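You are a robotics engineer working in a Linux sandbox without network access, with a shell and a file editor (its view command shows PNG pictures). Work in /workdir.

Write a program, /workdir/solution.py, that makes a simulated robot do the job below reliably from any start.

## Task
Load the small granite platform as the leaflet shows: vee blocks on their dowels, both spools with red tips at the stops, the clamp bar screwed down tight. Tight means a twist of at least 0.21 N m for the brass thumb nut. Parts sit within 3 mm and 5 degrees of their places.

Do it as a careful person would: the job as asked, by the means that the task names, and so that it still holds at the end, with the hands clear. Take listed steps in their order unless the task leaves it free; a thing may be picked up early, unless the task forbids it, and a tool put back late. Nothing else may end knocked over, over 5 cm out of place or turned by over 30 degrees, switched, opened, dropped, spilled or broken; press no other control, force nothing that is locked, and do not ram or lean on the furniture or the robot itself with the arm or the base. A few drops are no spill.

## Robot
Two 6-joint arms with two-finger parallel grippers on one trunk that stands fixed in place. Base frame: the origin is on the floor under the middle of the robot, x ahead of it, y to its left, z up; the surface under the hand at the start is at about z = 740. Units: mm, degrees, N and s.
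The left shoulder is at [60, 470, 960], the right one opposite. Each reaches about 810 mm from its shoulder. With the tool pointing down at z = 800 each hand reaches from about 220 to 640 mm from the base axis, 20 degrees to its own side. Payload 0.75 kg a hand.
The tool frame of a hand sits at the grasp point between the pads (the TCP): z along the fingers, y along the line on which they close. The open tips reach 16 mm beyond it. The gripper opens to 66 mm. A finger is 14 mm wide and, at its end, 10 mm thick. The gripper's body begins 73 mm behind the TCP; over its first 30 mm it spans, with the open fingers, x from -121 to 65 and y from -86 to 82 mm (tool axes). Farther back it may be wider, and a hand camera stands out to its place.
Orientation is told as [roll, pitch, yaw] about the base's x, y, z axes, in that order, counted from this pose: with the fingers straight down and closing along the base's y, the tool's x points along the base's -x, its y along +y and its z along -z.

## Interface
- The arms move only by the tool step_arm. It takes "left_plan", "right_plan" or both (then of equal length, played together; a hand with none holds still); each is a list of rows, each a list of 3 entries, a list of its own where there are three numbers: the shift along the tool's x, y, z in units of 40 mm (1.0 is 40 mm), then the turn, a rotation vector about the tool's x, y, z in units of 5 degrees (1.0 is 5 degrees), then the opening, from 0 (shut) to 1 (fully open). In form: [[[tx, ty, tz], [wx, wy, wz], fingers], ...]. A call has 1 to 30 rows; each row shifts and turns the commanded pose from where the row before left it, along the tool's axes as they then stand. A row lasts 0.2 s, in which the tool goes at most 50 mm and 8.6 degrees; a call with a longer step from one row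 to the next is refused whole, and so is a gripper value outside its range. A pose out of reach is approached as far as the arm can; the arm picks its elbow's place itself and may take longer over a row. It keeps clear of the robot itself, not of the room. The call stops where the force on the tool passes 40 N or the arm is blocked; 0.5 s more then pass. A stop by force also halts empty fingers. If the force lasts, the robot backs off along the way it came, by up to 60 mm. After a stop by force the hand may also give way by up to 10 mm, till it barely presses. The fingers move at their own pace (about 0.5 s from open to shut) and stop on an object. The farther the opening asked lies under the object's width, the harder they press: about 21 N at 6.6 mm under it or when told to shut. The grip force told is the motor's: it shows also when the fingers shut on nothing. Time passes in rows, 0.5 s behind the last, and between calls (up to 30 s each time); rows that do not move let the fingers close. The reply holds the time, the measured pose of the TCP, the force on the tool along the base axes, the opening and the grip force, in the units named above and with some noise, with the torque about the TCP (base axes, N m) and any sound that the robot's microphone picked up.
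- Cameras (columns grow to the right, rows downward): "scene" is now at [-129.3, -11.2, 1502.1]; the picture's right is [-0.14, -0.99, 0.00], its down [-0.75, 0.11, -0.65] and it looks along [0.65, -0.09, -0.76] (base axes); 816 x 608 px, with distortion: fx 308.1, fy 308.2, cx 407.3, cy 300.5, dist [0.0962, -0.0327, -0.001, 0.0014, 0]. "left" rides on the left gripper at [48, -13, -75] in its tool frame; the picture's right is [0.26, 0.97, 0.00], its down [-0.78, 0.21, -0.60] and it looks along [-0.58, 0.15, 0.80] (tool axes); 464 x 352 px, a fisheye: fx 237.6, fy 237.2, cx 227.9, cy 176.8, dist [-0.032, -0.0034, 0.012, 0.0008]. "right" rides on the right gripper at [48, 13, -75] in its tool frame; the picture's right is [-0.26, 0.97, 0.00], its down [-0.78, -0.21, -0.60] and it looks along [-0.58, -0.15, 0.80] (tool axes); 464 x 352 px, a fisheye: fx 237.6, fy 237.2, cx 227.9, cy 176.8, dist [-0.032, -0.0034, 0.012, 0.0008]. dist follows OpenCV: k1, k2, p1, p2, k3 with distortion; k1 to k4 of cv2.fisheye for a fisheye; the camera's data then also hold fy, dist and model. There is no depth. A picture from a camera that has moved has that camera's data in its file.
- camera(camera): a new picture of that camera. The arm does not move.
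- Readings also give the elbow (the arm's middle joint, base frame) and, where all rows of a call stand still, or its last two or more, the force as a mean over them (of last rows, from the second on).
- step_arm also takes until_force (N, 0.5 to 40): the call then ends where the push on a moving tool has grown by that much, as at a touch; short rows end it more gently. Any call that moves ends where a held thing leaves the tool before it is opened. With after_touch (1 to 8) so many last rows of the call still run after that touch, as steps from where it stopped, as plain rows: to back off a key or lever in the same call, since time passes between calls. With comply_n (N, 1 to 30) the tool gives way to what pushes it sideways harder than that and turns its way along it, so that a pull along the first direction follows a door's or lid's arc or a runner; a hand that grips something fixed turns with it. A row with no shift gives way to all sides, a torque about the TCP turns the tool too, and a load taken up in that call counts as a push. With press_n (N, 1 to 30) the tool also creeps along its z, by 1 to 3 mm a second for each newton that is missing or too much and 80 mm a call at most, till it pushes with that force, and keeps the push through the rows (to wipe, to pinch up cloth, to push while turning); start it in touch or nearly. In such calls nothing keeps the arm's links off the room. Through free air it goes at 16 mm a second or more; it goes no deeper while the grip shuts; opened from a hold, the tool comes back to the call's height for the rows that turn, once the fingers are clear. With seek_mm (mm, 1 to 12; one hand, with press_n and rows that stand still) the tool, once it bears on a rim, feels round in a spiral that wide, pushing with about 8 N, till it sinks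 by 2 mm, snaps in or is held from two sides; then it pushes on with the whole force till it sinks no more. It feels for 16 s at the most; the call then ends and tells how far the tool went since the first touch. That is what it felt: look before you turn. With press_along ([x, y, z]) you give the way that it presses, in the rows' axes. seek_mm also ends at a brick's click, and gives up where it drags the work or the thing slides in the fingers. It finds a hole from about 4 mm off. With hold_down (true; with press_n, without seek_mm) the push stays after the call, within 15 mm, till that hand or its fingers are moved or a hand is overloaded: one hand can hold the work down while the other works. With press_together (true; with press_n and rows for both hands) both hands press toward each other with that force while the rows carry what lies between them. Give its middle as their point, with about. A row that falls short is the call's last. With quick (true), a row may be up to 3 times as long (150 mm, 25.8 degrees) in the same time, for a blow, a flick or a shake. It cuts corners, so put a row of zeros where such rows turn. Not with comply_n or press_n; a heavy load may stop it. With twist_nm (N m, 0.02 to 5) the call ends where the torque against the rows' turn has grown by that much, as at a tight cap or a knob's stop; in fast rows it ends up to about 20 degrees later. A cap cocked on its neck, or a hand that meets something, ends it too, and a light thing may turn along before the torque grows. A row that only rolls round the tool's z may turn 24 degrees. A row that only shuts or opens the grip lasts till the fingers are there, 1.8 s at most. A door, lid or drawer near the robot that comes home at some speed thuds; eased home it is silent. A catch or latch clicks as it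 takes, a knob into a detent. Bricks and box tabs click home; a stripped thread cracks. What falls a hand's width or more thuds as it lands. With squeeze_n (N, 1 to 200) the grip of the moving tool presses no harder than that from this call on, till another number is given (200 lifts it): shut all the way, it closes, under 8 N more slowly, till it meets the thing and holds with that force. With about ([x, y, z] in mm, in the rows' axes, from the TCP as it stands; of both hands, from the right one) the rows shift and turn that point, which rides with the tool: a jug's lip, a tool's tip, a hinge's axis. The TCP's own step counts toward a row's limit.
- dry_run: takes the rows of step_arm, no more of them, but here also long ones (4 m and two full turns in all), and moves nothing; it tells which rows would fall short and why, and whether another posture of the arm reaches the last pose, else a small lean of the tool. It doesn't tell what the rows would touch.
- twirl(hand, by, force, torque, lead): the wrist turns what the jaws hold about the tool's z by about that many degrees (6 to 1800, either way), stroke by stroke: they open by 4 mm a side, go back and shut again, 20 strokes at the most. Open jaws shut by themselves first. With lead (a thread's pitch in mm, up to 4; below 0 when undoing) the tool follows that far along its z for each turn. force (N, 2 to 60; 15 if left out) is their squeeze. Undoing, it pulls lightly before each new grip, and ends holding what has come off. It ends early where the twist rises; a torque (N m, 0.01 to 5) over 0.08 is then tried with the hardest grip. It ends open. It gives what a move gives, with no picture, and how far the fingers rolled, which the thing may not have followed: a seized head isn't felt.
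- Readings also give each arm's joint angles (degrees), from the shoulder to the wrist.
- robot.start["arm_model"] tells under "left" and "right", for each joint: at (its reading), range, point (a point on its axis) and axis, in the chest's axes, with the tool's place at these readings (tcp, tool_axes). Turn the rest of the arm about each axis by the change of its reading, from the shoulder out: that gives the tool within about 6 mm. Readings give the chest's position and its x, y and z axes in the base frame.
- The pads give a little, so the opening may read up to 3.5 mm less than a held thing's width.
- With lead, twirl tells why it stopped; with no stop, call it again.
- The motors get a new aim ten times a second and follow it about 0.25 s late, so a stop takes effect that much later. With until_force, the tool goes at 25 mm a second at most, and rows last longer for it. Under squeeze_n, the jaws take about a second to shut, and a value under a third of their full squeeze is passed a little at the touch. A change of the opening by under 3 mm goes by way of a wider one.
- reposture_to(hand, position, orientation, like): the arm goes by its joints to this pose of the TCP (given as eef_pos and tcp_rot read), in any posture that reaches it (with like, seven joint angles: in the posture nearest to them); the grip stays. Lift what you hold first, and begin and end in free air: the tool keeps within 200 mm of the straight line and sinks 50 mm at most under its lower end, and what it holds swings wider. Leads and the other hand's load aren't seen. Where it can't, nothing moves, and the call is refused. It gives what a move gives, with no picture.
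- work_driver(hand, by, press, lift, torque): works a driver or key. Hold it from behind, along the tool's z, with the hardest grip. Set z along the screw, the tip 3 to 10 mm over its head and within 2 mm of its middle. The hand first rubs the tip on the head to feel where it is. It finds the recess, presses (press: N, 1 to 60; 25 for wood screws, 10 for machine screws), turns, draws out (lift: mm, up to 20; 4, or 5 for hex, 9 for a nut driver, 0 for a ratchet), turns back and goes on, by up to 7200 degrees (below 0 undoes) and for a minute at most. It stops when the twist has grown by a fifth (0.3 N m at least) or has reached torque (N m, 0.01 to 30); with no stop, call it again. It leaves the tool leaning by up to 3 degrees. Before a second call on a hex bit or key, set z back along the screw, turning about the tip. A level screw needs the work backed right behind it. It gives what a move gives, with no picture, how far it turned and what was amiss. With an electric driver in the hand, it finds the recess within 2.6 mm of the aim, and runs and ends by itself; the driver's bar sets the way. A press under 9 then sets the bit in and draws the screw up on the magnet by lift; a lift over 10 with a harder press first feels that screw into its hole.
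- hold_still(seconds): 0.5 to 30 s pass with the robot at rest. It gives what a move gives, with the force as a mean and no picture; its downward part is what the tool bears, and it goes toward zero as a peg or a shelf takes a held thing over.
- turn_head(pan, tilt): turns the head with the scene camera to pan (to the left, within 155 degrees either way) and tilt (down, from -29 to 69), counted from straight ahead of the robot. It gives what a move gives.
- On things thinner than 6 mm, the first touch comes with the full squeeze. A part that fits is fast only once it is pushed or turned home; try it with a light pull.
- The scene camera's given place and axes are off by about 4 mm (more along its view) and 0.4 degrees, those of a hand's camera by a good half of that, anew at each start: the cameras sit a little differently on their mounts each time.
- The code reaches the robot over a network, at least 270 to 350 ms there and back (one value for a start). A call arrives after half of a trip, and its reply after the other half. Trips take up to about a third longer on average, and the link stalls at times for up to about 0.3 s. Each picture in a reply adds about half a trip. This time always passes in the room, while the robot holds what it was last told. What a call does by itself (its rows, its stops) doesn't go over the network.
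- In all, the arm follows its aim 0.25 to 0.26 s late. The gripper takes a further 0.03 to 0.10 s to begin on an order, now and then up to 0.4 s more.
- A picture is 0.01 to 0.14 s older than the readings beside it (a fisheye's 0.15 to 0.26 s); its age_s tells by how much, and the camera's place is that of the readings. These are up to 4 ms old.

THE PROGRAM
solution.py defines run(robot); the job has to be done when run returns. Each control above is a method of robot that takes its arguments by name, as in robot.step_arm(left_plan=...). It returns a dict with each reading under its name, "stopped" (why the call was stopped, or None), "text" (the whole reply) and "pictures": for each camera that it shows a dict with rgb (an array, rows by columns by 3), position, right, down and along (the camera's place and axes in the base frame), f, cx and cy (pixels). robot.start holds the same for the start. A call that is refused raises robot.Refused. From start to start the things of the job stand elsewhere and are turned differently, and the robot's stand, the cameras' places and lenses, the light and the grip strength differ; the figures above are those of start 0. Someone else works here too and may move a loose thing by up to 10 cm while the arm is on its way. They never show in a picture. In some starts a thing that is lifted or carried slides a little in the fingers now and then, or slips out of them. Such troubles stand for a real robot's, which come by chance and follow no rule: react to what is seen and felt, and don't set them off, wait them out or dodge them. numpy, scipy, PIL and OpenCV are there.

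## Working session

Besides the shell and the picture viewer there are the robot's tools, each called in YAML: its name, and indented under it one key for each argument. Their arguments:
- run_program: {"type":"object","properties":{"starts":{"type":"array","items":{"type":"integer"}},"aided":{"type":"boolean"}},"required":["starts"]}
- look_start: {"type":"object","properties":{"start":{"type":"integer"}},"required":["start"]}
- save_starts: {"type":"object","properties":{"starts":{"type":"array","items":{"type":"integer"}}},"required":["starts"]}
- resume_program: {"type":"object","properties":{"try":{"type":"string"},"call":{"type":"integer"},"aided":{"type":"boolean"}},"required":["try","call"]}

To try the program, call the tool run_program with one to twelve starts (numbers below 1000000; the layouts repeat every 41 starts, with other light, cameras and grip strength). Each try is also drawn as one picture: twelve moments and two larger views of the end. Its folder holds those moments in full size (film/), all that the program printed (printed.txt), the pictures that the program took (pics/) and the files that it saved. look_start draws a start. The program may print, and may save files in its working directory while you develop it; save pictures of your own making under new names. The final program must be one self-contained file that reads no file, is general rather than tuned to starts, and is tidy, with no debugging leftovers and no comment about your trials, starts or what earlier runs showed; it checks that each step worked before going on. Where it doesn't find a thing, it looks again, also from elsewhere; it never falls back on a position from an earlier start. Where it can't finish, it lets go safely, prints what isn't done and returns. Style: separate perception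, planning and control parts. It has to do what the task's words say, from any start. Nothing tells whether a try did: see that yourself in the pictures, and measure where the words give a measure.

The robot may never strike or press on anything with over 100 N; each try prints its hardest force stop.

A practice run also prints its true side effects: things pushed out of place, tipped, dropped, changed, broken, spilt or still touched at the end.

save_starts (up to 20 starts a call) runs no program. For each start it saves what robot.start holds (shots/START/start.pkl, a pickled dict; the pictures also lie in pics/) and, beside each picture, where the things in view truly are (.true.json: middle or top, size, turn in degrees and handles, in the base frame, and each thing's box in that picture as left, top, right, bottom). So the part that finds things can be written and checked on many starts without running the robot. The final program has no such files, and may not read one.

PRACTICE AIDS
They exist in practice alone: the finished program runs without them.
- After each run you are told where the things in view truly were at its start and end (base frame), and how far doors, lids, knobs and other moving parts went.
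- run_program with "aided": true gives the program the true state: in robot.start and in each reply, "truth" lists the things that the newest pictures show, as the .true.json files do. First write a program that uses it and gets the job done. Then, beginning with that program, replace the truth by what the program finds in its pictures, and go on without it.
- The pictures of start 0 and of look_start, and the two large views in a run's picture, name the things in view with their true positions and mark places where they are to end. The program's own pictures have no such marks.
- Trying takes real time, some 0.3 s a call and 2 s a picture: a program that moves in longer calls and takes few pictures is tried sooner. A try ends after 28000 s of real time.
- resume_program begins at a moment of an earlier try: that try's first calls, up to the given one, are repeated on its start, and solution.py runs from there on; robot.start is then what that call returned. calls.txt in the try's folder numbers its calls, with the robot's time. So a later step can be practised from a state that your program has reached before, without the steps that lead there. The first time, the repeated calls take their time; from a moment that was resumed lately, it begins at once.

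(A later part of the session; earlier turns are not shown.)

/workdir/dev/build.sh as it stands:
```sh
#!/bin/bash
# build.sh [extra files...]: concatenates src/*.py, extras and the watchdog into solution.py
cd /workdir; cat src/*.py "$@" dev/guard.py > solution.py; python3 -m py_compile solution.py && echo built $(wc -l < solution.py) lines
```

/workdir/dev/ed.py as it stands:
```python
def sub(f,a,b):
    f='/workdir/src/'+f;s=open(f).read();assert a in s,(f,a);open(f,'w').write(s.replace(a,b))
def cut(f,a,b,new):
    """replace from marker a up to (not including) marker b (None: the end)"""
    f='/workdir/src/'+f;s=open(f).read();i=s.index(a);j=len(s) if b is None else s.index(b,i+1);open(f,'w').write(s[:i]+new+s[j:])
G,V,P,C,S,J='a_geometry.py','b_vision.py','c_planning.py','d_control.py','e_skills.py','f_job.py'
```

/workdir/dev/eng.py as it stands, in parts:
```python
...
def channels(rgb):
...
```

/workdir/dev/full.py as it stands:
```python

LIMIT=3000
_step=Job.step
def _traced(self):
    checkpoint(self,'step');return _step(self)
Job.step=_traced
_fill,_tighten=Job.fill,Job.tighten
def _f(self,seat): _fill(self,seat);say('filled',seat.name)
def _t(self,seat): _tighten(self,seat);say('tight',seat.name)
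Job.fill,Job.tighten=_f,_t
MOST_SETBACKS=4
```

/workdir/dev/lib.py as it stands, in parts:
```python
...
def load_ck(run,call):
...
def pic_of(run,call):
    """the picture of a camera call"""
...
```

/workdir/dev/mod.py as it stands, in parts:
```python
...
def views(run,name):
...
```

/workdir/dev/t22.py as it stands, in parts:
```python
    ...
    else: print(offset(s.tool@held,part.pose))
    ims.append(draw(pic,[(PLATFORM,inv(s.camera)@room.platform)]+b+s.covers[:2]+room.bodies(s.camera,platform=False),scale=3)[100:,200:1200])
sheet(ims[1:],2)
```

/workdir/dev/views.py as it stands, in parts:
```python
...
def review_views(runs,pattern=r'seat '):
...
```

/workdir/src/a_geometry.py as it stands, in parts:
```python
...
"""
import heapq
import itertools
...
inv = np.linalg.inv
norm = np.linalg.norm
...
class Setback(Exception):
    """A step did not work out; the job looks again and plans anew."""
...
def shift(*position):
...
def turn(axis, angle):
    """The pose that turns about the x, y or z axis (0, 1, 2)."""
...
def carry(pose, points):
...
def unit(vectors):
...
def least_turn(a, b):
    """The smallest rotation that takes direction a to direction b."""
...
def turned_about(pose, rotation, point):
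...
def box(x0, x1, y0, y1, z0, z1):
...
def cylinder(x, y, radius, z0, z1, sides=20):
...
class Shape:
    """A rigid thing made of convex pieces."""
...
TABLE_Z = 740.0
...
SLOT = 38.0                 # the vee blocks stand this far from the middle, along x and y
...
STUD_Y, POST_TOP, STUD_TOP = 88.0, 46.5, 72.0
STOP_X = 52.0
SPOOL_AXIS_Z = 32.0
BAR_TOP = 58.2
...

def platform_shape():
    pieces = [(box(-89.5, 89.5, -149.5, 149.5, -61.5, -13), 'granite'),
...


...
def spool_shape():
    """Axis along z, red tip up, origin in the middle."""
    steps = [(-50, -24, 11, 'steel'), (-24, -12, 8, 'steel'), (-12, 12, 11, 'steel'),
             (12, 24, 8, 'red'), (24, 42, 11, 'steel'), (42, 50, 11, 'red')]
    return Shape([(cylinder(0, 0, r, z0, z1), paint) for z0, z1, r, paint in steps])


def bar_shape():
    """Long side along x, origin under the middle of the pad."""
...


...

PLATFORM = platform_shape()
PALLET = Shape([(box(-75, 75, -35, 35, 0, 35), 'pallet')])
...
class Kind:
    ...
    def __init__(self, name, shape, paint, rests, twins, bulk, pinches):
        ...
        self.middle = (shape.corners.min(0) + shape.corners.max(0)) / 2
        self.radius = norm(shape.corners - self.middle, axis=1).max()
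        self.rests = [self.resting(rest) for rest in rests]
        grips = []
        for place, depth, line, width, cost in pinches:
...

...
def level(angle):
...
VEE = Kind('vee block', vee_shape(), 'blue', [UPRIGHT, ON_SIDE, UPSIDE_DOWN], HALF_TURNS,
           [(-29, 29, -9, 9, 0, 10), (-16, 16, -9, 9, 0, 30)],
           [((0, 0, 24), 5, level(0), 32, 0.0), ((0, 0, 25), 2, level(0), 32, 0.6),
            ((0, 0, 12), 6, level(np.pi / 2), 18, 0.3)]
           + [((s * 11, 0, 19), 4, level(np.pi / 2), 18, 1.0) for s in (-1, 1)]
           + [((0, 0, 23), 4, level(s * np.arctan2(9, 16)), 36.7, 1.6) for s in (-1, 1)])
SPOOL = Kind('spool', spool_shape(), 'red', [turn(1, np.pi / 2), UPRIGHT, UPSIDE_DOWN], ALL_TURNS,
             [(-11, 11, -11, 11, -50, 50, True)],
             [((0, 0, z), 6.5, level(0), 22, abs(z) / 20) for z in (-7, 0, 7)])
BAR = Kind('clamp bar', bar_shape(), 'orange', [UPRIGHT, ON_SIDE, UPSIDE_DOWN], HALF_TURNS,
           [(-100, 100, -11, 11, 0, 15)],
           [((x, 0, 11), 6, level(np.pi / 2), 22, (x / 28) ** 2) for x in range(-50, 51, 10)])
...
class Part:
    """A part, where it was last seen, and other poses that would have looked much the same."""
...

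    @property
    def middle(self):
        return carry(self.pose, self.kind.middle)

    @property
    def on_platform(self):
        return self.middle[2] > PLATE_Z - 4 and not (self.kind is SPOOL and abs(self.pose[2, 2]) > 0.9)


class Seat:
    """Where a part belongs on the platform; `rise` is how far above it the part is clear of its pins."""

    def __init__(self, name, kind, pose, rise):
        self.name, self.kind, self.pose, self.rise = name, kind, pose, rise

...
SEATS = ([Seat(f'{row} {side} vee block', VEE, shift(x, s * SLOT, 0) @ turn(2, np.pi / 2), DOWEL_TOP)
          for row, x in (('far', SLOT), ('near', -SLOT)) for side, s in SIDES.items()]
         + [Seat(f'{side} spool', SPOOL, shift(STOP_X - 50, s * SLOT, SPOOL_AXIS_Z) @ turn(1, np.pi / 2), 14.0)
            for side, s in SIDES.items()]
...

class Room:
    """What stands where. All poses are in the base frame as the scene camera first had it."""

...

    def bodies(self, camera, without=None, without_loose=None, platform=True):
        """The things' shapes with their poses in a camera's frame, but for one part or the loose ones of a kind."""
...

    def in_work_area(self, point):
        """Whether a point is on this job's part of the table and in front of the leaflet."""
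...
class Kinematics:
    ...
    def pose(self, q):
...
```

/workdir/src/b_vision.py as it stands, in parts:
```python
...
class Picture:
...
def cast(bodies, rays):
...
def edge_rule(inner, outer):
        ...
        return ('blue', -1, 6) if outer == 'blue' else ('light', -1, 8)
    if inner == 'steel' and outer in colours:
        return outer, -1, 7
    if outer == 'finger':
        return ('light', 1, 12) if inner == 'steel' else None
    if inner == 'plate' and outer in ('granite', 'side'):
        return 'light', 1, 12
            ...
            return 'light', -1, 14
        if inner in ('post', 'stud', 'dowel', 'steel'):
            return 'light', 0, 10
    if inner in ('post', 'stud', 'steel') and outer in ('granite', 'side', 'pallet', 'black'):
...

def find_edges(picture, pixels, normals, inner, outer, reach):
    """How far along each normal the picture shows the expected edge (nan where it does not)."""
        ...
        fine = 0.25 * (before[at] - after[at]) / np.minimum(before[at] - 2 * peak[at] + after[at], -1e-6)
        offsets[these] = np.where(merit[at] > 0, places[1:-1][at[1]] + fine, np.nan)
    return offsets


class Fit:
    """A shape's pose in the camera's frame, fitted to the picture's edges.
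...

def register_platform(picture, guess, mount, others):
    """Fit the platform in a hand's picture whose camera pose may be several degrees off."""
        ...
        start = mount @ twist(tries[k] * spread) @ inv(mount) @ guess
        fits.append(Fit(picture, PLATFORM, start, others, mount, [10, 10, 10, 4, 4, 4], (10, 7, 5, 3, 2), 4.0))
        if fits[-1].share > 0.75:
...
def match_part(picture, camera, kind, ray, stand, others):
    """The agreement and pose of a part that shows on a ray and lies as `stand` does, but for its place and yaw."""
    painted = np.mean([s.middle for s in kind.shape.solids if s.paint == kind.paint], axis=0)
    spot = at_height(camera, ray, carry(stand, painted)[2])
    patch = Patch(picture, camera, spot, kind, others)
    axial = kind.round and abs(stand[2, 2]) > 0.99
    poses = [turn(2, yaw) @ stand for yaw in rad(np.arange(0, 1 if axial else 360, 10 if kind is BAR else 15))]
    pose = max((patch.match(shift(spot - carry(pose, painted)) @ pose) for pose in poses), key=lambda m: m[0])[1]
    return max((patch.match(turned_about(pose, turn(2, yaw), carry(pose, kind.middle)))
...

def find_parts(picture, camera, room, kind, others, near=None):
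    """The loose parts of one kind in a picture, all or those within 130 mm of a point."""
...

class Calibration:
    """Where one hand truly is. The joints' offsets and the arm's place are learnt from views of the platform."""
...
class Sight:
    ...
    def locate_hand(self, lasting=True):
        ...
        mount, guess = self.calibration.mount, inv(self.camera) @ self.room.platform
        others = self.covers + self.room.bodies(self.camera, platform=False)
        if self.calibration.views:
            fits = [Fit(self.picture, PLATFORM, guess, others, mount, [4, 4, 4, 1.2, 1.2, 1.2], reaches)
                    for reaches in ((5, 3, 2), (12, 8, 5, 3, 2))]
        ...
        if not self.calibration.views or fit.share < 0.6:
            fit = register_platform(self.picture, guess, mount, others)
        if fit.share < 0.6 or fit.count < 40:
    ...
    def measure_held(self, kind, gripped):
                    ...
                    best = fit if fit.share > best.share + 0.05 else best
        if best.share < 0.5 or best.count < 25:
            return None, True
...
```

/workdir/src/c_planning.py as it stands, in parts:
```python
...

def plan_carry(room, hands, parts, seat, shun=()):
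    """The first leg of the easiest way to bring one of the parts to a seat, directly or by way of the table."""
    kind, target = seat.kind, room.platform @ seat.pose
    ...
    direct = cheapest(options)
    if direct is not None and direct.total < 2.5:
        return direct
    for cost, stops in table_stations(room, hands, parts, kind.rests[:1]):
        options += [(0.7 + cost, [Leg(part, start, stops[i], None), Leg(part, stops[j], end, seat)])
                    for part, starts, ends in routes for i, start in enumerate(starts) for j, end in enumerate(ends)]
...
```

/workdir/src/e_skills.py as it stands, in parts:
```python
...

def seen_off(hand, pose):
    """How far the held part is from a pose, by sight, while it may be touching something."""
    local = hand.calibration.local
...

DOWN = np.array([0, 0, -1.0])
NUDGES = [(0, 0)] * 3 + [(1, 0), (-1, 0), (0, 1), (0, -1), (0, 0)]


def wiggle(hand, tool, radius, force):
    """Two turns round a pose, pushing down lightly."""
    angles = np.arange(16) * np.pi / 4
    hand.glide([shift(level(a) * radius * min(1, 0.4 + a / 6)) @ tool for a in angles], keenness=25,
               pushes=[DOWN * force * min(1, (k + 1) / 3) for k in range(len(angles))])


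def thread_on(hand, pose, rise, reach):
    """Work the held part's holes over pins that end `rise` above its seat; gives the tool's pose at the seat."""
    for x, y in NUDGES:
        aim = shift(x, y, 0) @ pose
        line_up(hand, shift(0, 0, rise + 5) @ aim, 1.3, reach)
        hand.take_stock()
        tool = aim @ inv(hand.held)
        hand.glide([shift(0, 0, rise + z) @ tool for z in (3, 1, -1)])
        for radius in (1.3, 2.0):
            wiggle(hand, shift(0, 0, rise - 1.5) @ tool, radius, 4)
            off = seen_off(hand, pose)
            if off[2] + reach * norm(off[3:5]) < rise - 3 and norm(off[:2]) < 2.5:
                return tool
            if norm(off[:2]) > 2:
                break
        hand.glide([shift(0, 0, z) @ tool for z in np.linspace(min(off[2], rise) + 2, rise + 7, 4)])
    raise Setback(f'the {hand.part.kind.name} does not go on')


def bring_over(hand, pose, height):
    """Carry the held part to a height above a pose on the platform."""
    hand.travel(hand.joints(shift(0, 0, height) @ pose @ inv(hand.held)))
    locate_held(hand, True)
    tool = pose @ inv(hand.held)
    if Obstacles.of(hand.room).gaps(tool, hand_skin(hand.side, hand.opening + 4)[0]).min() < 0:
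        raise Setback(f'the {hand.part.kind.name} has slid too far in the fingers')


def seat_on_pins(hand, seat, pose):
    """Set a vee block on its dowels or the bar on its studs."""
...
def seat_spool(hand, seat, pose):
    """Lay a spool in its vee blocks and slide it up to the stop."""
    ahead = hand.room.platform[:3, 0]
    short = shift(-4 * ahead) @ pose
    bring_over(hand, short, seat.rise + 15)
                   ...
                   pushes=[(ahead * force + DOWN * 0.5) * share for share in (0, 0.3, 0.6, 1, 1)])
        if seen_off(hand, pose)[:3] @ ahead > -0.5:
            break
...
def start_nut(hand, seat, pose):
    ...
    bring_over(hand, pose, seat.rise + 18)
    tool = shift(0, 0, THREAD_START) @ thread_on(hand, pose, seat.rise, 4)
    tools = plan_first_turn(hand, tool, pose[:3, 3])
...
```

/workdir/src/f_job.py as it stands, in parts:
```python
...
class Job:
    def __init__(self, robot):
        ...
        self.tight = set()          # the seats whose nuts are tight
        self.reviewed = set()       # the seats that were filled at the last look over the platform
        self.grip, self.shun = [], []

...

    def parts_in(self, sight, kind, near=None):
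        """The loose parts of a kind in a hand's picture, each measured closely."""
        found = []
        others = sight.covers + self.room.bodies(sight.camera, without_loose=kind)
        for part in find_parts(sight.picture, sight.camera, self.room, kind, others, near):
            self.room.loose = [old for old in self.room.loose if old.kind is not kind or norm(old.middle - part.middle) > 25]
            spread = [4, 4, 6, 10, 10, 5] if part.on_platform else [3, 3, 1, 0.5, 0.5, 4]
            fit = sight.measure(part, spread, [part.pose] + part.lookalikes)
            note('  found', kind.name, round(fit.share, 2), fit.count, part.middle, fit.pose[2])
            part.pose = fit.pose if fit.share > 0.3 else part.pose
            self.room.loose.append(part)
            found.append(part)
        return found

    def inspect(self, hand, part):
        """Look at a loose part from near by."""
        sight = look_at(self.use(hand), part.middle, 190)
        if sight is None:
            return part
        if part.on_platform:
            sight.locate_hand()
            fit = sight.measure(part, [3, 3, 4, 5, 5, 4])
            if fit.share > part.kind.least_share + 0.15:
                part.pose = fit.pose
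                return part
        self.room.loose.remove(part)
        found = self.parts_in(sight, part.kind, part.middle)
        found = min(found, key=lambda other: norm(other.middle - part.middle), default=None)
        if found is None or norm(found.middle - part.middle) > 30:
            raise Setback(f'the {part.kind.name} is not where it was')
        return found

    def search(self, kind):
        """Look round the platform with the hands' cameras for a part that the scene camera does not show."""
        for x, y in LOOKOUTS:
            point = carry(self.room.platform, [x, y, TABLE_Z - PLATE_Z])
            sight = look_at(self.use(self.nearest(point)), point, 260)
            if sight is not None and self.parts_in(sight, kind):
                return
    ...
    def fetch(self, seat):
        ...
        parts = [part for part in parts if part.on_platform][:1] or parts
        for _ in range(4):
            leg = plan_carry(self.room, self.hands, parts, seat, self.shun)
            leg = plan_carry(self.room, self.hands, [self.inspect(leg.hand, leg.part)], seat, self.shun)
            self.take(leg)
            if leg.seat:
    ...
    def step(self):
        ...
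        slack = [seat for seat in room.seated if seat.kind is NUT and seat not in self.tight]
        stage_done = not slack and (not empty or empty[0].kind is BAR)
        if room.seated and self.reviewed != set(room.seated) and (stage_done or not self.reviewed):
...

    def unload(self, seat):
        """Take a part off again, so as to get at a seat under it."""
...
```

```bash
cd /workdir; python3 - <<'E'
exec(open('dev/ed.py').read())
sub(V,'''        offsets[these] = np.where(merit[at] > 0, places[1:-1][at[1]] + fine, np.nan)
    return offsets
''','''        offsets[these] = np.where(merit[at] > 0, places[1:-1][at[1]] + fine, np.nan)
    inside, outside = (picture.sample(picture.channels['light'], pixels + normals * (np.nan_to_num(offsets) + k)[:, None])
                       for k in (-2, 2))
    return offsets + BLEED * (outside - inside) / (outside + inside + 1)
''')
sub(V,'''def find_edges(''','''BLEED = 0.7     # pixels by which blur lets a white face reach into a black one


def find_edges(''')
sub(V,'''    if inner == 'steel' and outer in colours:
        return outer, -1, 7
''','''    if inner == 'steel' and outer in colours:
        return outer, -1, 7
    if inner == 'steel' and outer in ('plate', 'none'):
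        return 'orange', 1, 4
''')
sub(V,"('post', 'stud', 'dowel', 'steel'):\n            return 'light', 0","('post', 'stud', 'dowel'):\n            return 'light', 0")
sub(G,'''    steps = [(-50, -24, 11, 'steel'), (-24, -12, 8, 'steel'), (-12, 12, 11, 'steel'),
             (12, 24, 8, 'red'), (24, 42, 11, 'steel'), (42, 50, 11, 'red')]''','''    steps = [(-49.3, -24.3, 11, 'steel'), (-24.3, -13.7, 9.3, 'steel'), (-13.7, 13.7, 11, 'steel'),
             (13.7, 24, 9.3, 'red'), (24, 41, 11, 'steel'), (41, 49.2, 11, 'red')]''')
E
cat > dev/t24.py <<'E'
exec(open('dev/lib.py').read());exec(open('dev/views.py').read())
VW=review_views([('021_start18',213),('021_start0',314),('021_start2',301),('021_start8',337)])
VW=VW[::2]+VW[1::6];print(len(VW))
P=dict(sx=90,sy=150,sz=-12,sb=-62,px=68,py=115,post=8,pt=46.5,stud=4,st=71.7,s0=52,s1=64,sw=6,sh=35,dr=3,dt=11.5,
 L=29,W=9,H=10,A=16,T=30,N=13,Z=17,hr=3.4, z0=-49.3,z1=-24.3,z2=-13.7,z3=13.7,z4=24,z5=41,z6=49.2,r=11,rn=9.3,ax=32,ox=1.4,bleed=.7,scr=4.3,sch=2.7,scx=55.9,scy=102.9)
def shapes(d):
    globals().update({'_'+k:v for k,v in d.items()})
    pieces=[(box(-_sx,_sx,-_sy,_sy,_sb,_sz),'granite'),(box(-_px,_px,-_py,_py,_sz,-.2),'side'),(box(-_px,_px,-_py,_py,-.2,0),'plate')]
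    for b in (-1,1):
        pieces+=[(cylinder(0,b*STUD_Y,_post,0,_pt),'post'),(cylinder(0,b*STUD_Y,_stud,_pt,_st,12),'stud'),(box(_s0,_s1,b*SLOT-_sw,b*SLOT+_sw,0,_sh),'black')]
        for a in (-1,1):
            pieces.append((cylinder(a*_scx,b*_scy,_scr,0,_sch,10),'black'))
            pieces+=[(cylinder(a*SLOT,b*(SLOT+e),_dr,0,_dt,8),'dowel') for e in (-22,22)]
    vee=[(box(-_L,_L,-_W,_W,0,_H),'blue')]
    for s in (-1,1):
        vee+=[([(s*x,y,z) for x,z in [(0,5),(_A,5),(_A,_T),(_N,_T),(0,_Z)] for y in (-_W,_W)],'blue')]
    steps=[(_z0,_z1,_r,'steel'),(_z1,_z2,_rn,'steel'),(_z2,_z3,_r,'steel'),(_z3,_z4,_rn,'red'),(_z4,_z5,_r,'steel'),(_z5,_z6,_r,'red')]
    sp=[(carry(shift(32-_ax,0,_ox-2),cylinder(0,0,r,a,b,20)),paint) for a,b,r,paint in steps]
    made={}
    def of(seats):
        key=tuple(seats)
        if key not in made: made[key]=Shape(pieces+[(carry(s.pose,c),p) for s in seats for c,p in (vee if s.kind is VEE else sp)])
        return made[key]
    return of
poses=[inv(s.camera)@s.room.platform for _,_,s in VW]
def resid(d,fixed=None):
    """per view: residuals and pose jacobian"""
    global BLEED
    BLEED=d['bleed'];of=shapes(d);out=[]
    for k,(run,call,s) in enumerate(VW):
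        sh=of([x for x in SEATS if x in s.room.seated]);others=s.covers+[(p.kind.shape,inv(s.camera)@p.pose) for p in s.room.loose]
        f=Fit(s.picture,sh,poses[k],others,s.calibration.mount,[4,4,4,1,1,1],(2.5,),4.0)
        if fixed: poses[k]=f.pose
        pts,px,nr,a,b=outline(s.picture,sh,f.pose,others,4.0);o=find_edges(s.picture,px,nr,a,b,2.5)
        out.append((np.where(np.isfinite(o),o,3),a,b))
    return out
def cost(d,detail=False):
    R=resid(d,detail);st={}
    if detail:
        for o,a,b in R:
            for x,y,z in zip(a,b,o): st.setdefault((str(x),str(y)),[]).append(z)
        for k,v in sorted(st.items()):
            v=np.array(v)
            if len(v)>40: print('  ',k,len(v),'in',np.mean(abs(v)<.9).round(2),'med',np.median(v[abs(v)<2]).round(2),'mad',np.median(abs(v)).round(2))
    return np.mean(np.concatenate([np.minimum(o**2,1.0) for o,_,_ in R]))
cost(P,False);resid(P,True);resid(P,True);best=cost(P,True);print(best,flush=True)
for step in (.4,.2):
    for k in ['bleed']+[k for k in P if k not in('bleed','hr','sb')]:
        for s in (-step,step):
            good=False
            for _ in range(3):
                Q=dict(P);Q[k]+=s*(.5 if k=='bleed' else 1);c=cost(Q)
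                if c<best-2e-4: best,P,good=c,Q,True
                else: break
            if good: break
    print({k:round(v,1) for k,v in P.items()},best,flush=True);best=cost(P,True)
E
time python3 dev/t24.py
```

```text
26
   ('black', 'none') 359 in 0.77 med -0.35 mad 0.46
   ('black', 'plate') 769 in 0.87 med 0.22 mad 0.34
   ('blue', 'black') 155 in 1.0 med -0.04 mad 0.21
   ('blue', 'dowel') 43 in 0.91 med 0.01 mad 0.36
   ('blue', 'granite') 80 in 0.96 med 0.09 mad 0.21
   ('blue', 'none') 275 in 0.91 med -0.01 mad 0.29
   ('blue', 'plate') 3060 in 0.85 med -0.22 mad 0.35
   ('dowel', 'plate') 295 in 0.84 med 0.22 mad 0.38
   ('granite', 'none') 2378 in 0.96 med -0.08 mad 0.16
   ('plate', 'granite') 1843 in 0.97 med -0.24 mad 0.26
   ('plate', 'side') 338 in 1.0 med 0.03 mad 0.09
   ('post', 'granite') 153 in 0.85 med 0.08 mad 0.32
   ('post', 'none') 218 in 0.87 med 0.19 mad 0.32
   ('post', 'plate') 920 in 0.95 med -0.01 mad 0.23
   ('red', 'black') 66 in 0.71 med 0.44 mad 0.55
   ('red', 'none') 55 in 0.82 med 0.65 mad 0.65
   ('red', 'plate') 78 in 0.37 med -0.01 mad 1.9
   ('red', 'steel') 164 in 0.77 med 0.28 mad 0.48
   ('steel', 'blue') 445 in 0.69 med 0.23 mad 0.5
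   ('steel', 'plate') 429 in 0.69 med -0.09 mad 0.52
   ('steel', 'red') 226 in 0.96 med 0.19 mad 0.35
   ('stud', 'granite') 59 in 0.75 med 0.22 mad 0.42
   ('stud', 'none') 363 in 0.78 med -0.25 mad 0.52
0.2300001832164384
{'sx': 90, 'sy': 149.6, 'sz': -12.4, 'sb': -62, 'px': 67.6, 'py': 114.6, 'post': 8, 'pt': 46.9, 'stud': 4, 'st': 71.7, 's0': 52, 's1': 63.2, 'sw': 6, 'sh': 34.6, 'dr': 3.4, 'dt': 12.3, 'L': 28.6, 'W': 8.6, 'H': 10.4, 'A': 16, 'T': 30, 'N': 12.6, 'Z': 17, 'hr': 3.4, 'z0': -49.3, 'z1': -24.3, 'z2': -13.7, 'z3': 13.7, 'z4': 24, 'z5': 41, 'z6': 49.2, 'r': 11, 'rn': 9.7, 'ax': 32.4, 'ox': 1.4, 'bleed': 0.7, 'scr': 4.7, 'sch': 3.1, 'scx': 55.9, 'scy': 102.9} 0.1601950762468281
   ('black', 'none') 338 in 0.84 med -0.01 mad 0.24
   ('black', 'plate') 760 in 1.0 med -0.06 mad 0.18
   ('blue', 'black') 152 in 1.0 med -0.05 mad 0.26
   ('blue', 'dowel') 60 in 0.97 med 0.02 mad 0.24
   ('blue', 'granite') 74 in 0.97 med 0.04 mad 0.18
   ('blue', 'none') 268 in 0.92 med -0.01 mad 0.23
   ('blue', 'plate') 3018 in 0.91 med 0.04 mad 0.28
   ('dowel', 'plate') 301 in 0.92 med -0.2 mad 0.28
   ('granite', 'none') 2379 in 0.96 med -0.04 mad 0.14
   ('plate', 'granite') 1820 in 0.99 med -0.15 mad 0.17
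   ('plate', 'side') 345 in 1.0 med 0.16 mad 0.16
   ('post', 'granite') 156 in 0.83 med -0.0 mad 0.23
   ('post', 'none') 232 in 0.94 med -0.03 mad 0.14
   ('post', 'plate') 924 in 0.96 med 0.07 mad 0.15
   ('red', 'black') 63 in 0.95 med 0.12 mad 0.33
   ('red', 'none') 64 in 0.97 med 0.27 mad 0.27
   ('red', 'plate') 81 in 0.41 med -0.07 mad 3.0
   ('red', 'steel') 155 in 0.92 med -0.11 mad 0.36
   ('steel', 'blue') 415 in 0.7 med 0.17 mad 0.4
   ('steel', 'plate') 431 in 0.7 med -0.19 mad 0.42
   ('steel', 'red') 230 in 0.94 med -0.04 mad 0.22
   ('stud', 'granite') 62 in 0.82 med -0.09 mad 0.29
   ('stud', 'none') 362 in 0.81 med -0.2 mad 0.39
{'sx': 89.8, 'sy': 149.6, 'sz': -12.4, 'sb': -62, 'px': 67.6, 'py': 114.4, 'post': 8, 'pt': 46.7, 'stud': 3.8, 'st': 71.9, 's0': 52, 's1': 63.2, 'sw': 6, 'sh': 34.6, 'dr': 3.4, 'dt': 12.5, 'L': 28.8, 'W': 8.6, 'H': 10.4, 'A': 16, 'T': 30, 'N': 12.6, 'Z': 17, 'hr': 3.4, 'z0': -49.3, 'z1': -24.3, 'z2': -13.7, 'z3': 13.7, 'z4': 24, 'z5': 41, 'z6': 49.2, 'r': 11, 'rn': 9.7, 'ax': 32.4, 'ox': 1.4, 'bleed': 0.7, 'scr': 4.7, 'sch': 3.1, 'scx': 55.9, 'scy': 102.9} 0.15094906381748177
   ('black', 'none') 337 in 0.85 med -0.02 mad 0.24
   ('black', 'plate') 760 in 1.0 med -0.05 mad 0.16
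   ('blue', 'black') 153 in 1.0 med -0.08 mad 0.25
   ('blue', 'dowel') 62 in 0.95 med 0.0 mad 0.27
   ('blue', 'granite') 73 in 0.97 med 0.03 mad 0.16
   ('blue', 'none') 262 in 0.95 med -0.05 mad 0.22
   ('blue', 'plate') 3044 in 0.91 med -0.03 mad 0.25
   ('dowel', 'plate') 301 in 0.91 med -0.21 mad 0.26
   ('granite', 'none') 2378 in 0.96 med -0.0 mad 0.12
   ('plate', 'granite') 1812 in 1.0 med -0.12 mad 0.16
   ('plate', 'side') 345 in 1.0 med 0.15 mad 0.16
   ('post', 'granite') 162 in 0.8 med -0.02 mad 0.21
   ('post', 'none') 234 in 0.94 med 0.02 mad 0.15
   ('post', 'plate') 921 in 0.96 med 0.08 mad 0.15
   ('red', 'black') 65 in 0.97 med 0.05 mad 0.34
   ('red', 'none') 65 in 0.97 med 0.21 mad 0.24
   ('red', 'plate') 81 in 0.4 med -0.16 mad 3.0
   ('red', 'steel') 155 in 0.91 med -0.12 mad 0.37
   ('steel', 'blue') 416 in 0.7 med 0.17 mad 0.41
   ('steel', 'plate') 430 in 0.7 med -0.2 mad 0.43
   ('steel', 'red') 230 in 0.92 med -0.07 mad 0.22
   ('stud', 'granite') 61 in 0.82 med 0.01 mad 0.3
   ('stud', 'none') 358 in 0.86 med 0.07 mad 0.32
real	5m49.453s
user	5m39.644s
sys	0m0.468s
```

```bash
cd /workdir; python3 - <<'E'
exec(open('dev/ed.py').read())
cut(G,'def platform_shape():','def bar_shape():','''def platform_pieces():
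    """As the cameras see them, with their broken edges."""
    pieces = [(box(-89.8, 89.8, -149.6, 149.6, -62, -12.4), 'granite'),
              (box(-67.6, 67.6, -114.5, 114.5, -12.4, -0.2), 'side'),
              (box(-67.6, 67.6, -114.5, 114.5, -0.2, 0), 'plate')]
    for b in (-1, 1):
        pieces += [(cylinder(0, b * STUD_Y, 8, 0, POST_TOP), 'post'),
                   (cylinder(0, b * STUD_Y, 3.9, POST_TOP, STUD_TOP - 0.2, 12), 'stud'),
                   (box(STOP_X, 63.2, b * SLOT - 6, b * SLOT + 6, 0, 34.6), 'black')]
        for a in (-1, 1):
            pieces.append((cylinder(a * 55.9, b * 102.9, 4.7, 0, 3.1, 10), 'black'))
            pieces += [(cylinder(a * SLOT, b * (SLOT + d), 3.3, 0, 12.4, 8), 'dowel') for d in (-22, 22)]
    return pieces


def vee_shape():
    """Long side along x, origin in the middle of the underside."""
    pieces = [(box(-28.8, 28.8, -8.7, 8.7, 0, 10.3), 'blue')]
    for s in (-1, 1):
        horn = [(0, 5), (16, 5), (16, 30), (12.7, 30), (0, 17)]
        pieces += [([(s * x, y, z) for x, z in horn for y in (-8.7, 8.7)], 'blue'),
                   (cylinder(s * 22, 0, 3.4, 10.3, 10.32, 12), 'hole')]
    return Shape(pieces)


def spool_shape():
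    """Axis along z, red tip up, origin in the middle."""
    steps = [(-49.3, -24.3, 11, 'steel'), (-24.3, -13.7, 9.6, 'steel'), (-13.7, 13.7, 11, 'steel'),
             (13.7, 24, 9.6, 'red'), (24, 41, 11, 'steel'), (41, 49.2, 11, 'red')]
    return Shape([(cylinder(0, 0, r, z0, z1), paint) for z0, z1, r, paint in steps])


''')
sub(G,'PLATFORM = platform_shape()','PLATFORM = Shape(platform_pieces())')
sub(G,'SPOOL_AXIS_Z = 32.0','SPOOL_X, SPOOL_AXIS_Z = 1.5, 32.4')
sub(G,'shift(STOP_X - 50, s * SLOT','shift(SPOOL_X, s * SLOT')
sub(G,'import heapq','import functools\nimport heapq')
sub(G,'''        self.radius = norm(shape.corners - self.middle, axis=1).max()
        self.rests''','''        self.radius = norm(shape.corners - self.middle, axis=1).max()
        self.mark = np.mean([s.middle for s in shape.solids if s.paint == paint], axis=0)
        self.rests''')
sub(G,'''    @property
    def on_platform(self):''','''    @property
    def mark(self):
        """The middle of its paint."""
        return carry(self.pose, self.kind.mark)

    @property
    def on_platform(self):''')
sub(G,'''class Room:
''','''@functools.lru_cache(maxsize=None)
def platform_with(seats):
    """The platform as one shape with the parts in some seats."""
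    return Shape(platform_pieces() + [(carry(seat.pose, solid.corners), solid.paint) for seat in seats
                                      for solid in seat.kind.shape.solids if solid.paint != 'hole'])


class Room:
''')
cut(G,'    def bodies(self, camera','    def in_work_area','''    @property
    def landmark(self):
        """The platform with the vee blocks that are on their dowels."""
        return platform_with(tuple(seat for seat in self.seated if seat.kind is VEE))

    def bodies(self, camera, without=None, without_loose=None, landmark=True):
        """The things' shapes with their poses in a camera's frame, but for one part or the loose ones of a kind."""
        parts = [part for part in self.loose if part.kind is not without_loose]
        parts += [part for part in self.seated.values() if landmark or part.kind is not VEE]
        things = [(part.kind.shape, part.pose) for part in parts if part is not without]
        things += [(PLATFORM, self.platform)] * landmark + [(PALLET, self.pallet)] * (self.pallet is not None)
        return [(shape, inv(camera) @ pose) for shape, pose in things]

''')
sub(V,'''        others = self.covers + self.room.bodies(self.camera, platform=False)
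        if self.calibration.views:
            fits = [Fit(self.picture, PLATFORM, guess,''','''        shape, others = self.room.landmark, self.covers + self.room.bodies(self.camera, landmark=False)
        if self.calibration.views:
            fits = [Fit(self.picture, shape, guess,''')
sub(V,"fit = register_platform(self.picture, guess, mount, others)","fit = register_platform(self.picture, shape, guess, mount, others)")
sub(V,"def register_platform(picture, guess, mount, others):","def register_platform(picture, shape, guess, mount, others):")
sub(V,"fits.append(Fit(picture, PLATFORM, start, others, mount,","fits.append(Fit(picture, shape, start, others, mount,")
sub(V,'''    painted = np.mean([s.middle for s in kind.shape.solids if s.paint == kind.paint], axis=0)
    spot = at_height(camera, ray, carry(stand, painted)[2])
''','''    spot = at_height(camera, ray, carry(stand, kind.mark)[2])
''')
sub(V,"shift(spot - carry(pose, painted))","shift(spot - carry(pose, kind.mark))")
cut(V,'def find_parts(','class Calibration:','''def meets(part, camera, ray):
    """Whether a ray in the room passes within a few millimetres of a part."""
    ahead = ray * norm(part.middle - camera[:3, 3])
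    rays = unit(ahead + carry(least_turn([0, 0, 1.0], ray), grid_of([-4, 0, 4], [-4, 0, 4], 0)))
    return np.isfinite(cast([(part.kind.shape, shift(-camera[:3, 3]) @ part.pose)], rays)[0]).any()


def find_parts(picture, camera, room, kind, others, near=None):
    """The loose parts of one kind in a picture, all or those within 130 mm of a point; the clearest comes first."""
    found = []
    for ray in paint_rays(picture, camera, kind):
        taken = [part for _, part in found] + [part for part in room.seated.values() if part.kind is kind]
        if near is not None and norm(np.cross(near - camera[:3, 3], ray)) > 130:
            continue
        if any(meets(part, camera, ray) for part in taken):
            continue
        matches = [(match_part(picture, camera, kind, ray, stand, others), handicap)
                   for stand, handicap in stands_on(room, camera, kind, ray)]
        matches = sorted(((score - handicap, pose) for (score, pose), handicap in matches), key=lambda m: -m[0])
        if matches and matches[0][0] > 0.5:
            part = Part(kind, matches[0][1], [pose for score, pose in matches[1:3] if score > matches[0][0] - 0.15])
            if kind is SPOOL and abs(part.pose[2, 2]) < 0.5:
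                part.lookalikes.append(turned_about(part.pose, turn(2, np.pi), part.mark))
            if all(norm(part.mark - other.mark) > 17 for other in taken):
                found.append((matches[0][0], part))
    missing = sum(seat.kind is kind and seat not in room.seated for seat in SEATS)
    return [part for _, part in sorted(found, key=lambda match: -match[0])[:missing]]


''')
sub(V,"if best.share < 0.5 or best.count < 25:","if best.share < kind.least_share or best.count < 25:")

sub(P,'''def plan_carry(room, hands, parts, seat, shun=()):
    """The first leg of the easiest way to bring one of the parts to a seat, directly or by way of the table."""''','''def plan_carry(room, hands, parts, seat, shun=(), reluctance=0.0):
    """The first leg of the easiest way to bring one of the parts to a seat, directly or by way of the table."""''')
sub(P,"direct.total < 2.5:","direct.total < 2.5 + reluctance:")
sub(P,"options += [(0.7 + cost, [Leg","options += [(0.7 + reluctance + cost, [Leg")

cut(S,'DOWN = np.array','def bring_over','''DOWN = np.array([0, 0, -1.0])
NUDGES = [(0, 0)] * 2 + [(1.5, 0), (-1.5, 0), (0, 1.5), (0, -1.5), (0, 0)]


def wiggle(hand, tool, radius, force):
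    """Two turns round a pose and back to it, pushing down lightly."""
    shares = np.r_[np.linspace(0.4, 1, 5), np.ones(10), 0.5, 0]
    hand.glide([shift(level(k * np.pi / 4) * radius * share) @ tool for k, share in enumerate(shares)], keenness=25,
               pushes=[DOWN * force * min(1, (k + 1) / 3) for k in range(len(shares))])


def thread_on(hand, pose, rise, reach):
    """Work the held part's holes, `reach` from its middle, over pins that end `rise` above its seat.

    Gives the tool's pose at the seat. A part that has one hole on its pin is not lifted, for it would wedge.
    """
    force = 2.0 if reach > 50 else 4.0
    for x, y in NUDGES:
        aim = shift(x, y, 0) @ pose
        line_up(hand, shift(0, 0, rise + 6) @ aim, 1.3, reach)
        hand.take_stock()
        tool, height = aim @ inv(hand.held), rise - 1.5
        hand.glide([shift(0, 0, rise + z) @ tool for z in (4, 2, 0.5, -1)])
        for attempt, radius in enumerate((1.3, 2.0, 2.6, 1.6, 2.2, 3.0, 1.6, 3.0)):
            wiggle(hand, shift(0, 0, height) @ tool, radius, force)
            off = seen_off(hand, aim)
            low, high = off[2] + np.array([-1, 1]) * abs(reach * np.cross(off[3:], pose[:3, 0])[2])
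            if high < rise - 3.5 and norm(off[:2]) < 3:
                return tool
            if low > rise - 6 and (attempt > 1 or norm(off[:2]) > 3.5):
                break
            height -= np.clip(low - rise + 2, 0, 2)
            tool = shift(*(-0.5 * off[:2]), 0) @ turned_about(tool, turn(2, -0.5 * off[5] * (reach > 0)), pose[:3, 3])
        else:
            break
        hand.glide([shift(0, 0, z) @ tool for z in np.linspace(min(off[2], rise) + 2, rise + 8, 4)])
    raise Setback(f'the {hand.part.kind.name} does not go on')


''')
sub(S,"thread_on(hand, pose, seat.rise, 4)","thread_on(hand, pose, seat.rise, 0)")
sub(S,'''    seen_off(hand, pose)
    for force in (2, 4, 7):''','''    tool = shift(-0.7 * (seen_off(hand, pose)[:3] @ across) * across) @ tool
    for force in (2, 4, 7):''')
sub(S,"    ahead = hand.room.platform[:3, 0]\n","    ahead, across = hand.room.platform[:3, :2].T\n")
sub(S,"@ ahead > -0.5:","@ ahead > -0.7:")

cut(J,'    def parts_in(','    def search(','''    def parts_in(self, sight, kind, near=None):
        """The loose parts of a kind in a hand's picture, each measured closely."""
        found = []
        others = sight.covers + self.room.bodies(sight.camera, without_loose=kind)
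        for part in find_parts(sight.picture, sight.camera, self.room, kind, others, near):
            known = [old for old in self.room.loose if old.kind is not kind or norm(old.mark - part.mark) > 25]
            known, self.room.loose = self.room.loose, known
            spread = [4, 4, 6, 10, 10, 5] if part.on_platform else [3, 3, 1, 0.5, 0.5, 4]
            fit = sight.measure(part, spread, [part.pose] + part.lookalikes)
            note('  found', kind.name, round(fit.share, 2), fit.count, part.middle, fit.pose[2])
            if fit.share < 0.35:
                self.room.loose = known
                continue
            part.pose = fit.pose
            part.pose = shift(0, 0, max(TABLE_Z - carry(part.pose, kind.shape.corners)[:, 2].min(), 0)) @ part.pose
            self.room.loose.append(part)
            found.append(part)
        return found

    def inspect(self, hand, part):
        """Look at a loose part from near by."""
        sight = look_at(self.use(hand), part.middle, 190)
        if sight is None:
            return part
        if part.on_platform:
            sight.locate_hand()
            fit = sight.measure(part, [3, 3, 4, 5, 5, 4])
            if fit.share > part.kind.least_share + 0.15:
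                part.pose = fit.pose
                return part
        self.room.loose.remove(part)
        found = self.parts_in(sight, part.kind, part.mark)
        found = min(found, key=lambda other: norm(other.mark - part.mark), default=None)
        if found is None or norm(found.mark - part.mark) > 30:
            raise Setback(f'the {part.kind.name} is not where it was')
        return found

''')
sub(J,'''        for _ in range(4):
            leg = plan_carry(self.room, self.hands, parts, seat, self.shun)
            leg = plan_carry(self.room, self.hands, [self.inspect(leg.hand, leg.part)], seat, self.shun)
''','''        for reluctance in (0, 3, 6, 12):
            leg = plan_carry(self.room, self.hands, parts, seat, self.shun, reluctance)
            leg = plan_carry(self.room, self.hands, [self.inspect(leg.hand, leg.part)], seat, self.shun, reluctance)
''')
sub(J,"        self.reviewed = set()       # the seats that were filled at the last look over the platform\n","        self.review_due = False\n")
sub(J,"        self.reviewed = set()\n","        self.review_due = bool(self.room.seated)\n")
cut(J,"        stage_done = not slack","    def unload",'''        if self.review_due:
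            if not self.review(list(room.seated), self.views_of_platform()):
                raise Setback('a part has left its seat')
            self.review_due = False
        elif slack:
            self.tighten(slack[0])
            self.review_due = not empty
        elif not empty:
            return True
        else:
            on_top = [seat for seat in room.seated if empty[0] in seat.rests_on]
            strays = [part for part in room.loose if part.on_platform and part.kind is not empty[0].kind]
            if on_top:
                self.unload(on_top[-1])
            elif strays:
                self.clear_away(strays[0])
            else:
                self.fill(empty[0])
                self.review_due = len(empty) > 1 and empty[1].kind is BAR
        return False

''')
E
sed -i 's/platform=False/landmark=False/' dev/t22.py
cat > dev/t25.py <<'E'
exec(open('dev/lib.py').read());exec(open('dev/views.py').read())
def note(*w): print(*w)
VW=review_views([('021_start18',213),('021_start0',371),('021_start2',301),('021_start8',337)])
for run,call,s in VW:
    for seat,part in s.room.seated.items():
        part.pose=s.room.platform@seat.pose
    for seat,part in s.room.seated.items():
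        if seat.kind is SPOOL or call in(260,263,139,198): print(run[4:],call,end=' ');s.check_seat(seat)
E
python3 dev/t25.py; python3 dev/t22.py
```

```text
start18 203   seat left spool 0.79 199 253 [ 0.08 -0.11  0.5 ] [ 0.04 -0.94  0.04] [0.05 0.05 0.2 ] True
start18 210   seat left spool 0.88 168 191 [-0.31 -0.12  0.07] [ 0.31 -0.17  0.19] [0.18 0.07 0.32] True
start18 212   seat left spool 0.82 119 146 [ 0.79  0.25 -0.71] [-0.15 -0.38 -0.3 ] [0.53 0.25 0.46] True
start0 139   seat far left vee block 0.96 52 54 [ 1.23  0.83 -1.2 ] [ 0.38 -0.42 -0.26] [0.77 0.53 0.86] True
start0 139   seat far right vee block 1.0 101 101 [ 0.15 -0.06  0.05] [-0.06 -0.44 -0.  ] [0.45 0.1  0.54] True
start0 139   seat near left vee block 1.0 52 52 [ 0.52  0.63 -0.77] [ 0.45 -0.42 -0.05] [0.42 0.65 1.01] True
start0 260   seat far left vee block 1.0 78 78 [ 0.36 -0.15 -0.43] [-0.02  0.26  0.12] [0.52 0.26 0.55] True
start0 260   seat far right vee block 0.99 112 113 [ 0.2  -0.26 -0.24] [-0.19  0.05  0.12] [0.24 0.27 0.29] True
start0 260   seat near left vee block 1.0 41 41 [-0.01  0.69  1.48] [ 0.02 -0.33 -0.25] [0.36 0.62 1.32] True
start0 260   seat near right vee block 0.98 120 122 [-0.23 -0.61 -0.35] [ 0.01  0.48 -0.07] [0.06 0.26 0.28] True
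start0 263   seat far left vee block 0.98 55 56 [ 0.57  0.24 -0.43] [ 0.22 -0.54 -0.29] [0.79 0.54 0.86] True
start0 263   seat far right vee block 1.0 104 104 [0.14 0.05 0.1 ] [ 0.08 -0.39  0.05] [0.44 0.1  0.53] True
start0 263   seat near left vee block 1.0 51 51 [ 0.54  0.52 -0.62] [ 0.33 -0.49 -0.23] [0.41 0.68 1.03] True
start0 263   seat near right vee block 0.97 119 123 [-0.03 -0.11  0.03] [-0.11 -0.31 -0.11] [0.17 0.09 0.44] True
start0 314   seat left spool 0.8 175 219 [-0.09 -0.03 -0.  ] [-0.47 -0.28 -0.01] [0.06 0.08 0.16] True
start0 369   seat left spool 0.8 122 153 [-0.72 -0.15  0.58] [ 0.34 -0.25 -0.23] [0.25 0.29 0.41] True
start0 371   seat left spool 0.87 155 178 [ 0.09  0.26 -0.31] [-0.95 -0.16 -0.27] [0.4  0.08 0.47] True
start2 238   seat left spool 0.82 182 223 [-0.41  0.07  0.6 ] [-0.53  0.41 -0.23] [0.07 0.08 0.19] True
start2 241   seat left spool 0.8 142 178 [-0.34 -0.23 -0.14] [ 0.16 -0.13  0.15] [0.25 0.1  0.35] True
start2 296   seat left spool 0.66 113 172 [-0.05  0.28 -1.23] [-0.63 -1.31  0.09] [0.12 0.06 0.46] True
start2 296   seat right spool 0.77 160 207 [-0.77  0.15 -0.51] [ 0.46  0.   -0.33] [0.07 0.15 0.24] True
start2 299   seat left spool 0.78 138 177 [-0.27 -0.23 -0.18] [ 0.14 -0.11  0.17] [0.27 0.1  0.36] True
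start2 299   seat right spool 0.86 128 148 [-0.77 -0.3  -0.29] [ 0.74 -0.27  0.12] [0.32 0.34 0.43] True
start2 301   seat left spool 0.86 121 141 [ 1.34  0.29 -1.36] [ 0.26 -0.76 -0.59] [0.54 0.15 0.46] True
start2 301   seat right spool 0.85 132 156 [ 0.58 -0.44 -1.12] [-0.26 -0.41  0.23] [0.54 0.2  0.46] True
start8 198   seat far left vee block 0.96 49 51 [ 1.58  0.77 -1.22] [ 0.28 -1.08 -0.82] [0.82 0.5  0.89] True
start8 198   seat far right vee block 1.0 96 96 [0.55 0.01 0.05] [-0.2  -0.55 -0.13] [0.47 0.09 0.56] True
start8 198   seat near left vee block 0.98 54 55 [ 0.41  0.61 -1.07] [-0.1  -0.31 -0.7 ] [0.43 0.62 1.02] True
start8 198   seat near right vee block 0.97 108 111 [ 0.29 -0.02 -0.4 ] [-0.21 -0.66 -0.15] [0.19 0.08 0.48] True
start8 226   seat left spool 0.78 155 200 [-0.38 -0.05  0.01] [ 0.   -0.41  0.06] [0.07 0.1  0.22] True
start8 230   seat left spool 0.72 111 155 [-1.11 -0.47  0.73] [-0.14 -0.36 -0.2 ] [0.24 0.26 0.4 ] True
start8 232   seat left spool 0.82 138 169 [-0.73  0.03  0.41] [ 0.44  0.41 -0.11] [0.54 0.07 0.47] True
start8 235   seat left spool 0.89 148 167 [ 0.03 -0.36 -0.58] [-0.09 -0.27  0.21] [0.32 0.15 0.34] True
start8 329   seat left spool 0.68 98 144 [-0.04  0.07 -0.23] [ 0.22 -0.17  0.05] [0.24 0.67 0.9 ] True
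start8 329   seat right spool 0.58 149 255 [ 0.18 -0.06 -0.35] [ 0.01 -0.11  0.38] [0.05 0.07 0.2 ] True
start8 332   seat left spool 0.73 112 153 [-1.01 -0.31  0.61] [-0.09 -0.37 -0.29] [0.25 0.26 0.42] True
start8 332   seat right spool 0.78 142 183 [-0.78  0.19  0.94] [0.13 0.66 0.07] [0.22 0.07 0.38] True
start8 334   seat left spool 0.85 144 169 [-0.38  0.02  0.17] [ 0.37  0.07 -0.28] [0.52 0.07 0.47] True
start8 334   seat right spool 0.94 128 136 [ 0.8  -0.34 -0.55] [ 0.37 -0.16  0.41] [0.53 0.31 0.47] True
start8 337   seat left spool 0.87 146 168 [ 0.03 -0.35 -0.55] [ 0.2  -0.27  0.2 ] [0.31 0.14 0.33] True
start8 337   seat right spool 0.88 121 137 [ 0.31 -0.54 -0.41] [ 0.2  -0.48  0.17] [0.39 0.42 0.39] True
True
[-0.8   1.74 22.27  0.01 -0.04  3.14]
True
[-0.53 -0.2  10.04  0.01 -0.02  3.13]
True
```

```bash
cd /workdir; cat > dev/t26.py <<'E'
exec(open('dev/lib.py').read())
def note(*w): print(*w)
for run,call,ck,side in (('18',175,149,0),('8',183,156,0),('8',201,198,0),('8',263,235,1),('0',391,388,1),('0',343,314,1),('18',208,208,None),('0',367,367,None),('0',381,381,None),('8',196,196,None),('8',346,346,None),('2',355,355,None)):
    run='021_start'+run;job=load_ck(run,ck);pic=pic_of(run,call);print(run,call)
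    job.room.loose=[p for p in job.room.loose if p.kind is not SPOOL]
    if side is None: job.survey(pic)
    else:
        h=job.hands[side];h.calibration.local=np.eye(4);job.parts_in(Sight(pic,h.calibration,66,job.room),SPOOL)
E
python3 dev/t26.py; dev/build.sh dev/trace.py dev/full.py
```

```text
021_start18 175
  found spool 0.82 167 [526.47 296.63 751.  ] [ -1.    -0.    -0.   750.58]
021_start8 183
  found spool 0.87 175 [465.23 289.08 751.  ] [ -1.    -0.    -0.   748.86]
021_start8 201
  found spool 0.72 129 [499.85 261.63 751.  ] [ -1.     0.    -0.   749.81]
021_start8 263
  found spool 0.71 144 [ 511.07 -285.32  751.  ] [ -1.     0.     0.   749.39]
021_start0 391
  found spool 0.83 172 [ 378.06 -211.03  751.  ] [ -1.    -0.    -0.   749.42]
021_start0 343
  found spool 0.86 172 [ 338.49 -273.01  751.  ] [ -1.     0.    -0.   750.07]
021_start18 208
survey [('spool', [335.0, 64.0, 803.0], 1), ('clamp bar', [349.0, -221.0, 748.0], 1), ('thumb nut', [338.0, -364.0, 749.0], 1), ('thumb nut', [465.0, -185.0, 749.0], 1)]
021_start0 367
survey [('spool', [363.0, -273.0, 751.0], 0), ('clamp bar', [419.0, -336.0, 748.0], 1), ('thumb nut', [282.0, -441.0, 749.0], 1), ('thumb nut', [534.0, -236.0, 749.0], 1)]
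021_start0 381
survey [('spool', [364.0, -273.0, 751.0], 0), ('clamp bar', [419.0, -336.0, 748.0], 1), ('thumb nut', [282.0, -441.0, 749.0], 1), ('thumb nut', [534.0, -235.0, 749.0], 1)]
021_start8 196
survey [('spool', [340.0, -8.0, 803.0], 1), ('spool', [498.0, 262.0, 751.0], 0), ('clamp bar', [366.0, -193.0, 748.0], 1), ('thumb nut', [455.0, -325.0, 749.0], 1), ('thumb nut', [427.0, -223.0, 749.0], 1)]
021_start8 346
survey [('clamp bar', [322.0, -285.0, 748.0], 1), ('thumb nut', [427.0, -223.0, 749.0], 1), ('thumb nut', [455.0, -325.0, 749.0], 1)]
021_start2 355
survey [('clamp bar', [552.0, 13.0, 816.0], 1), ('thumb nut', [347.0, -174.0, 749.0], 1), ('thumb nut', [389.0, -253.0, 749.0], 1)]
built 2215 lines
```

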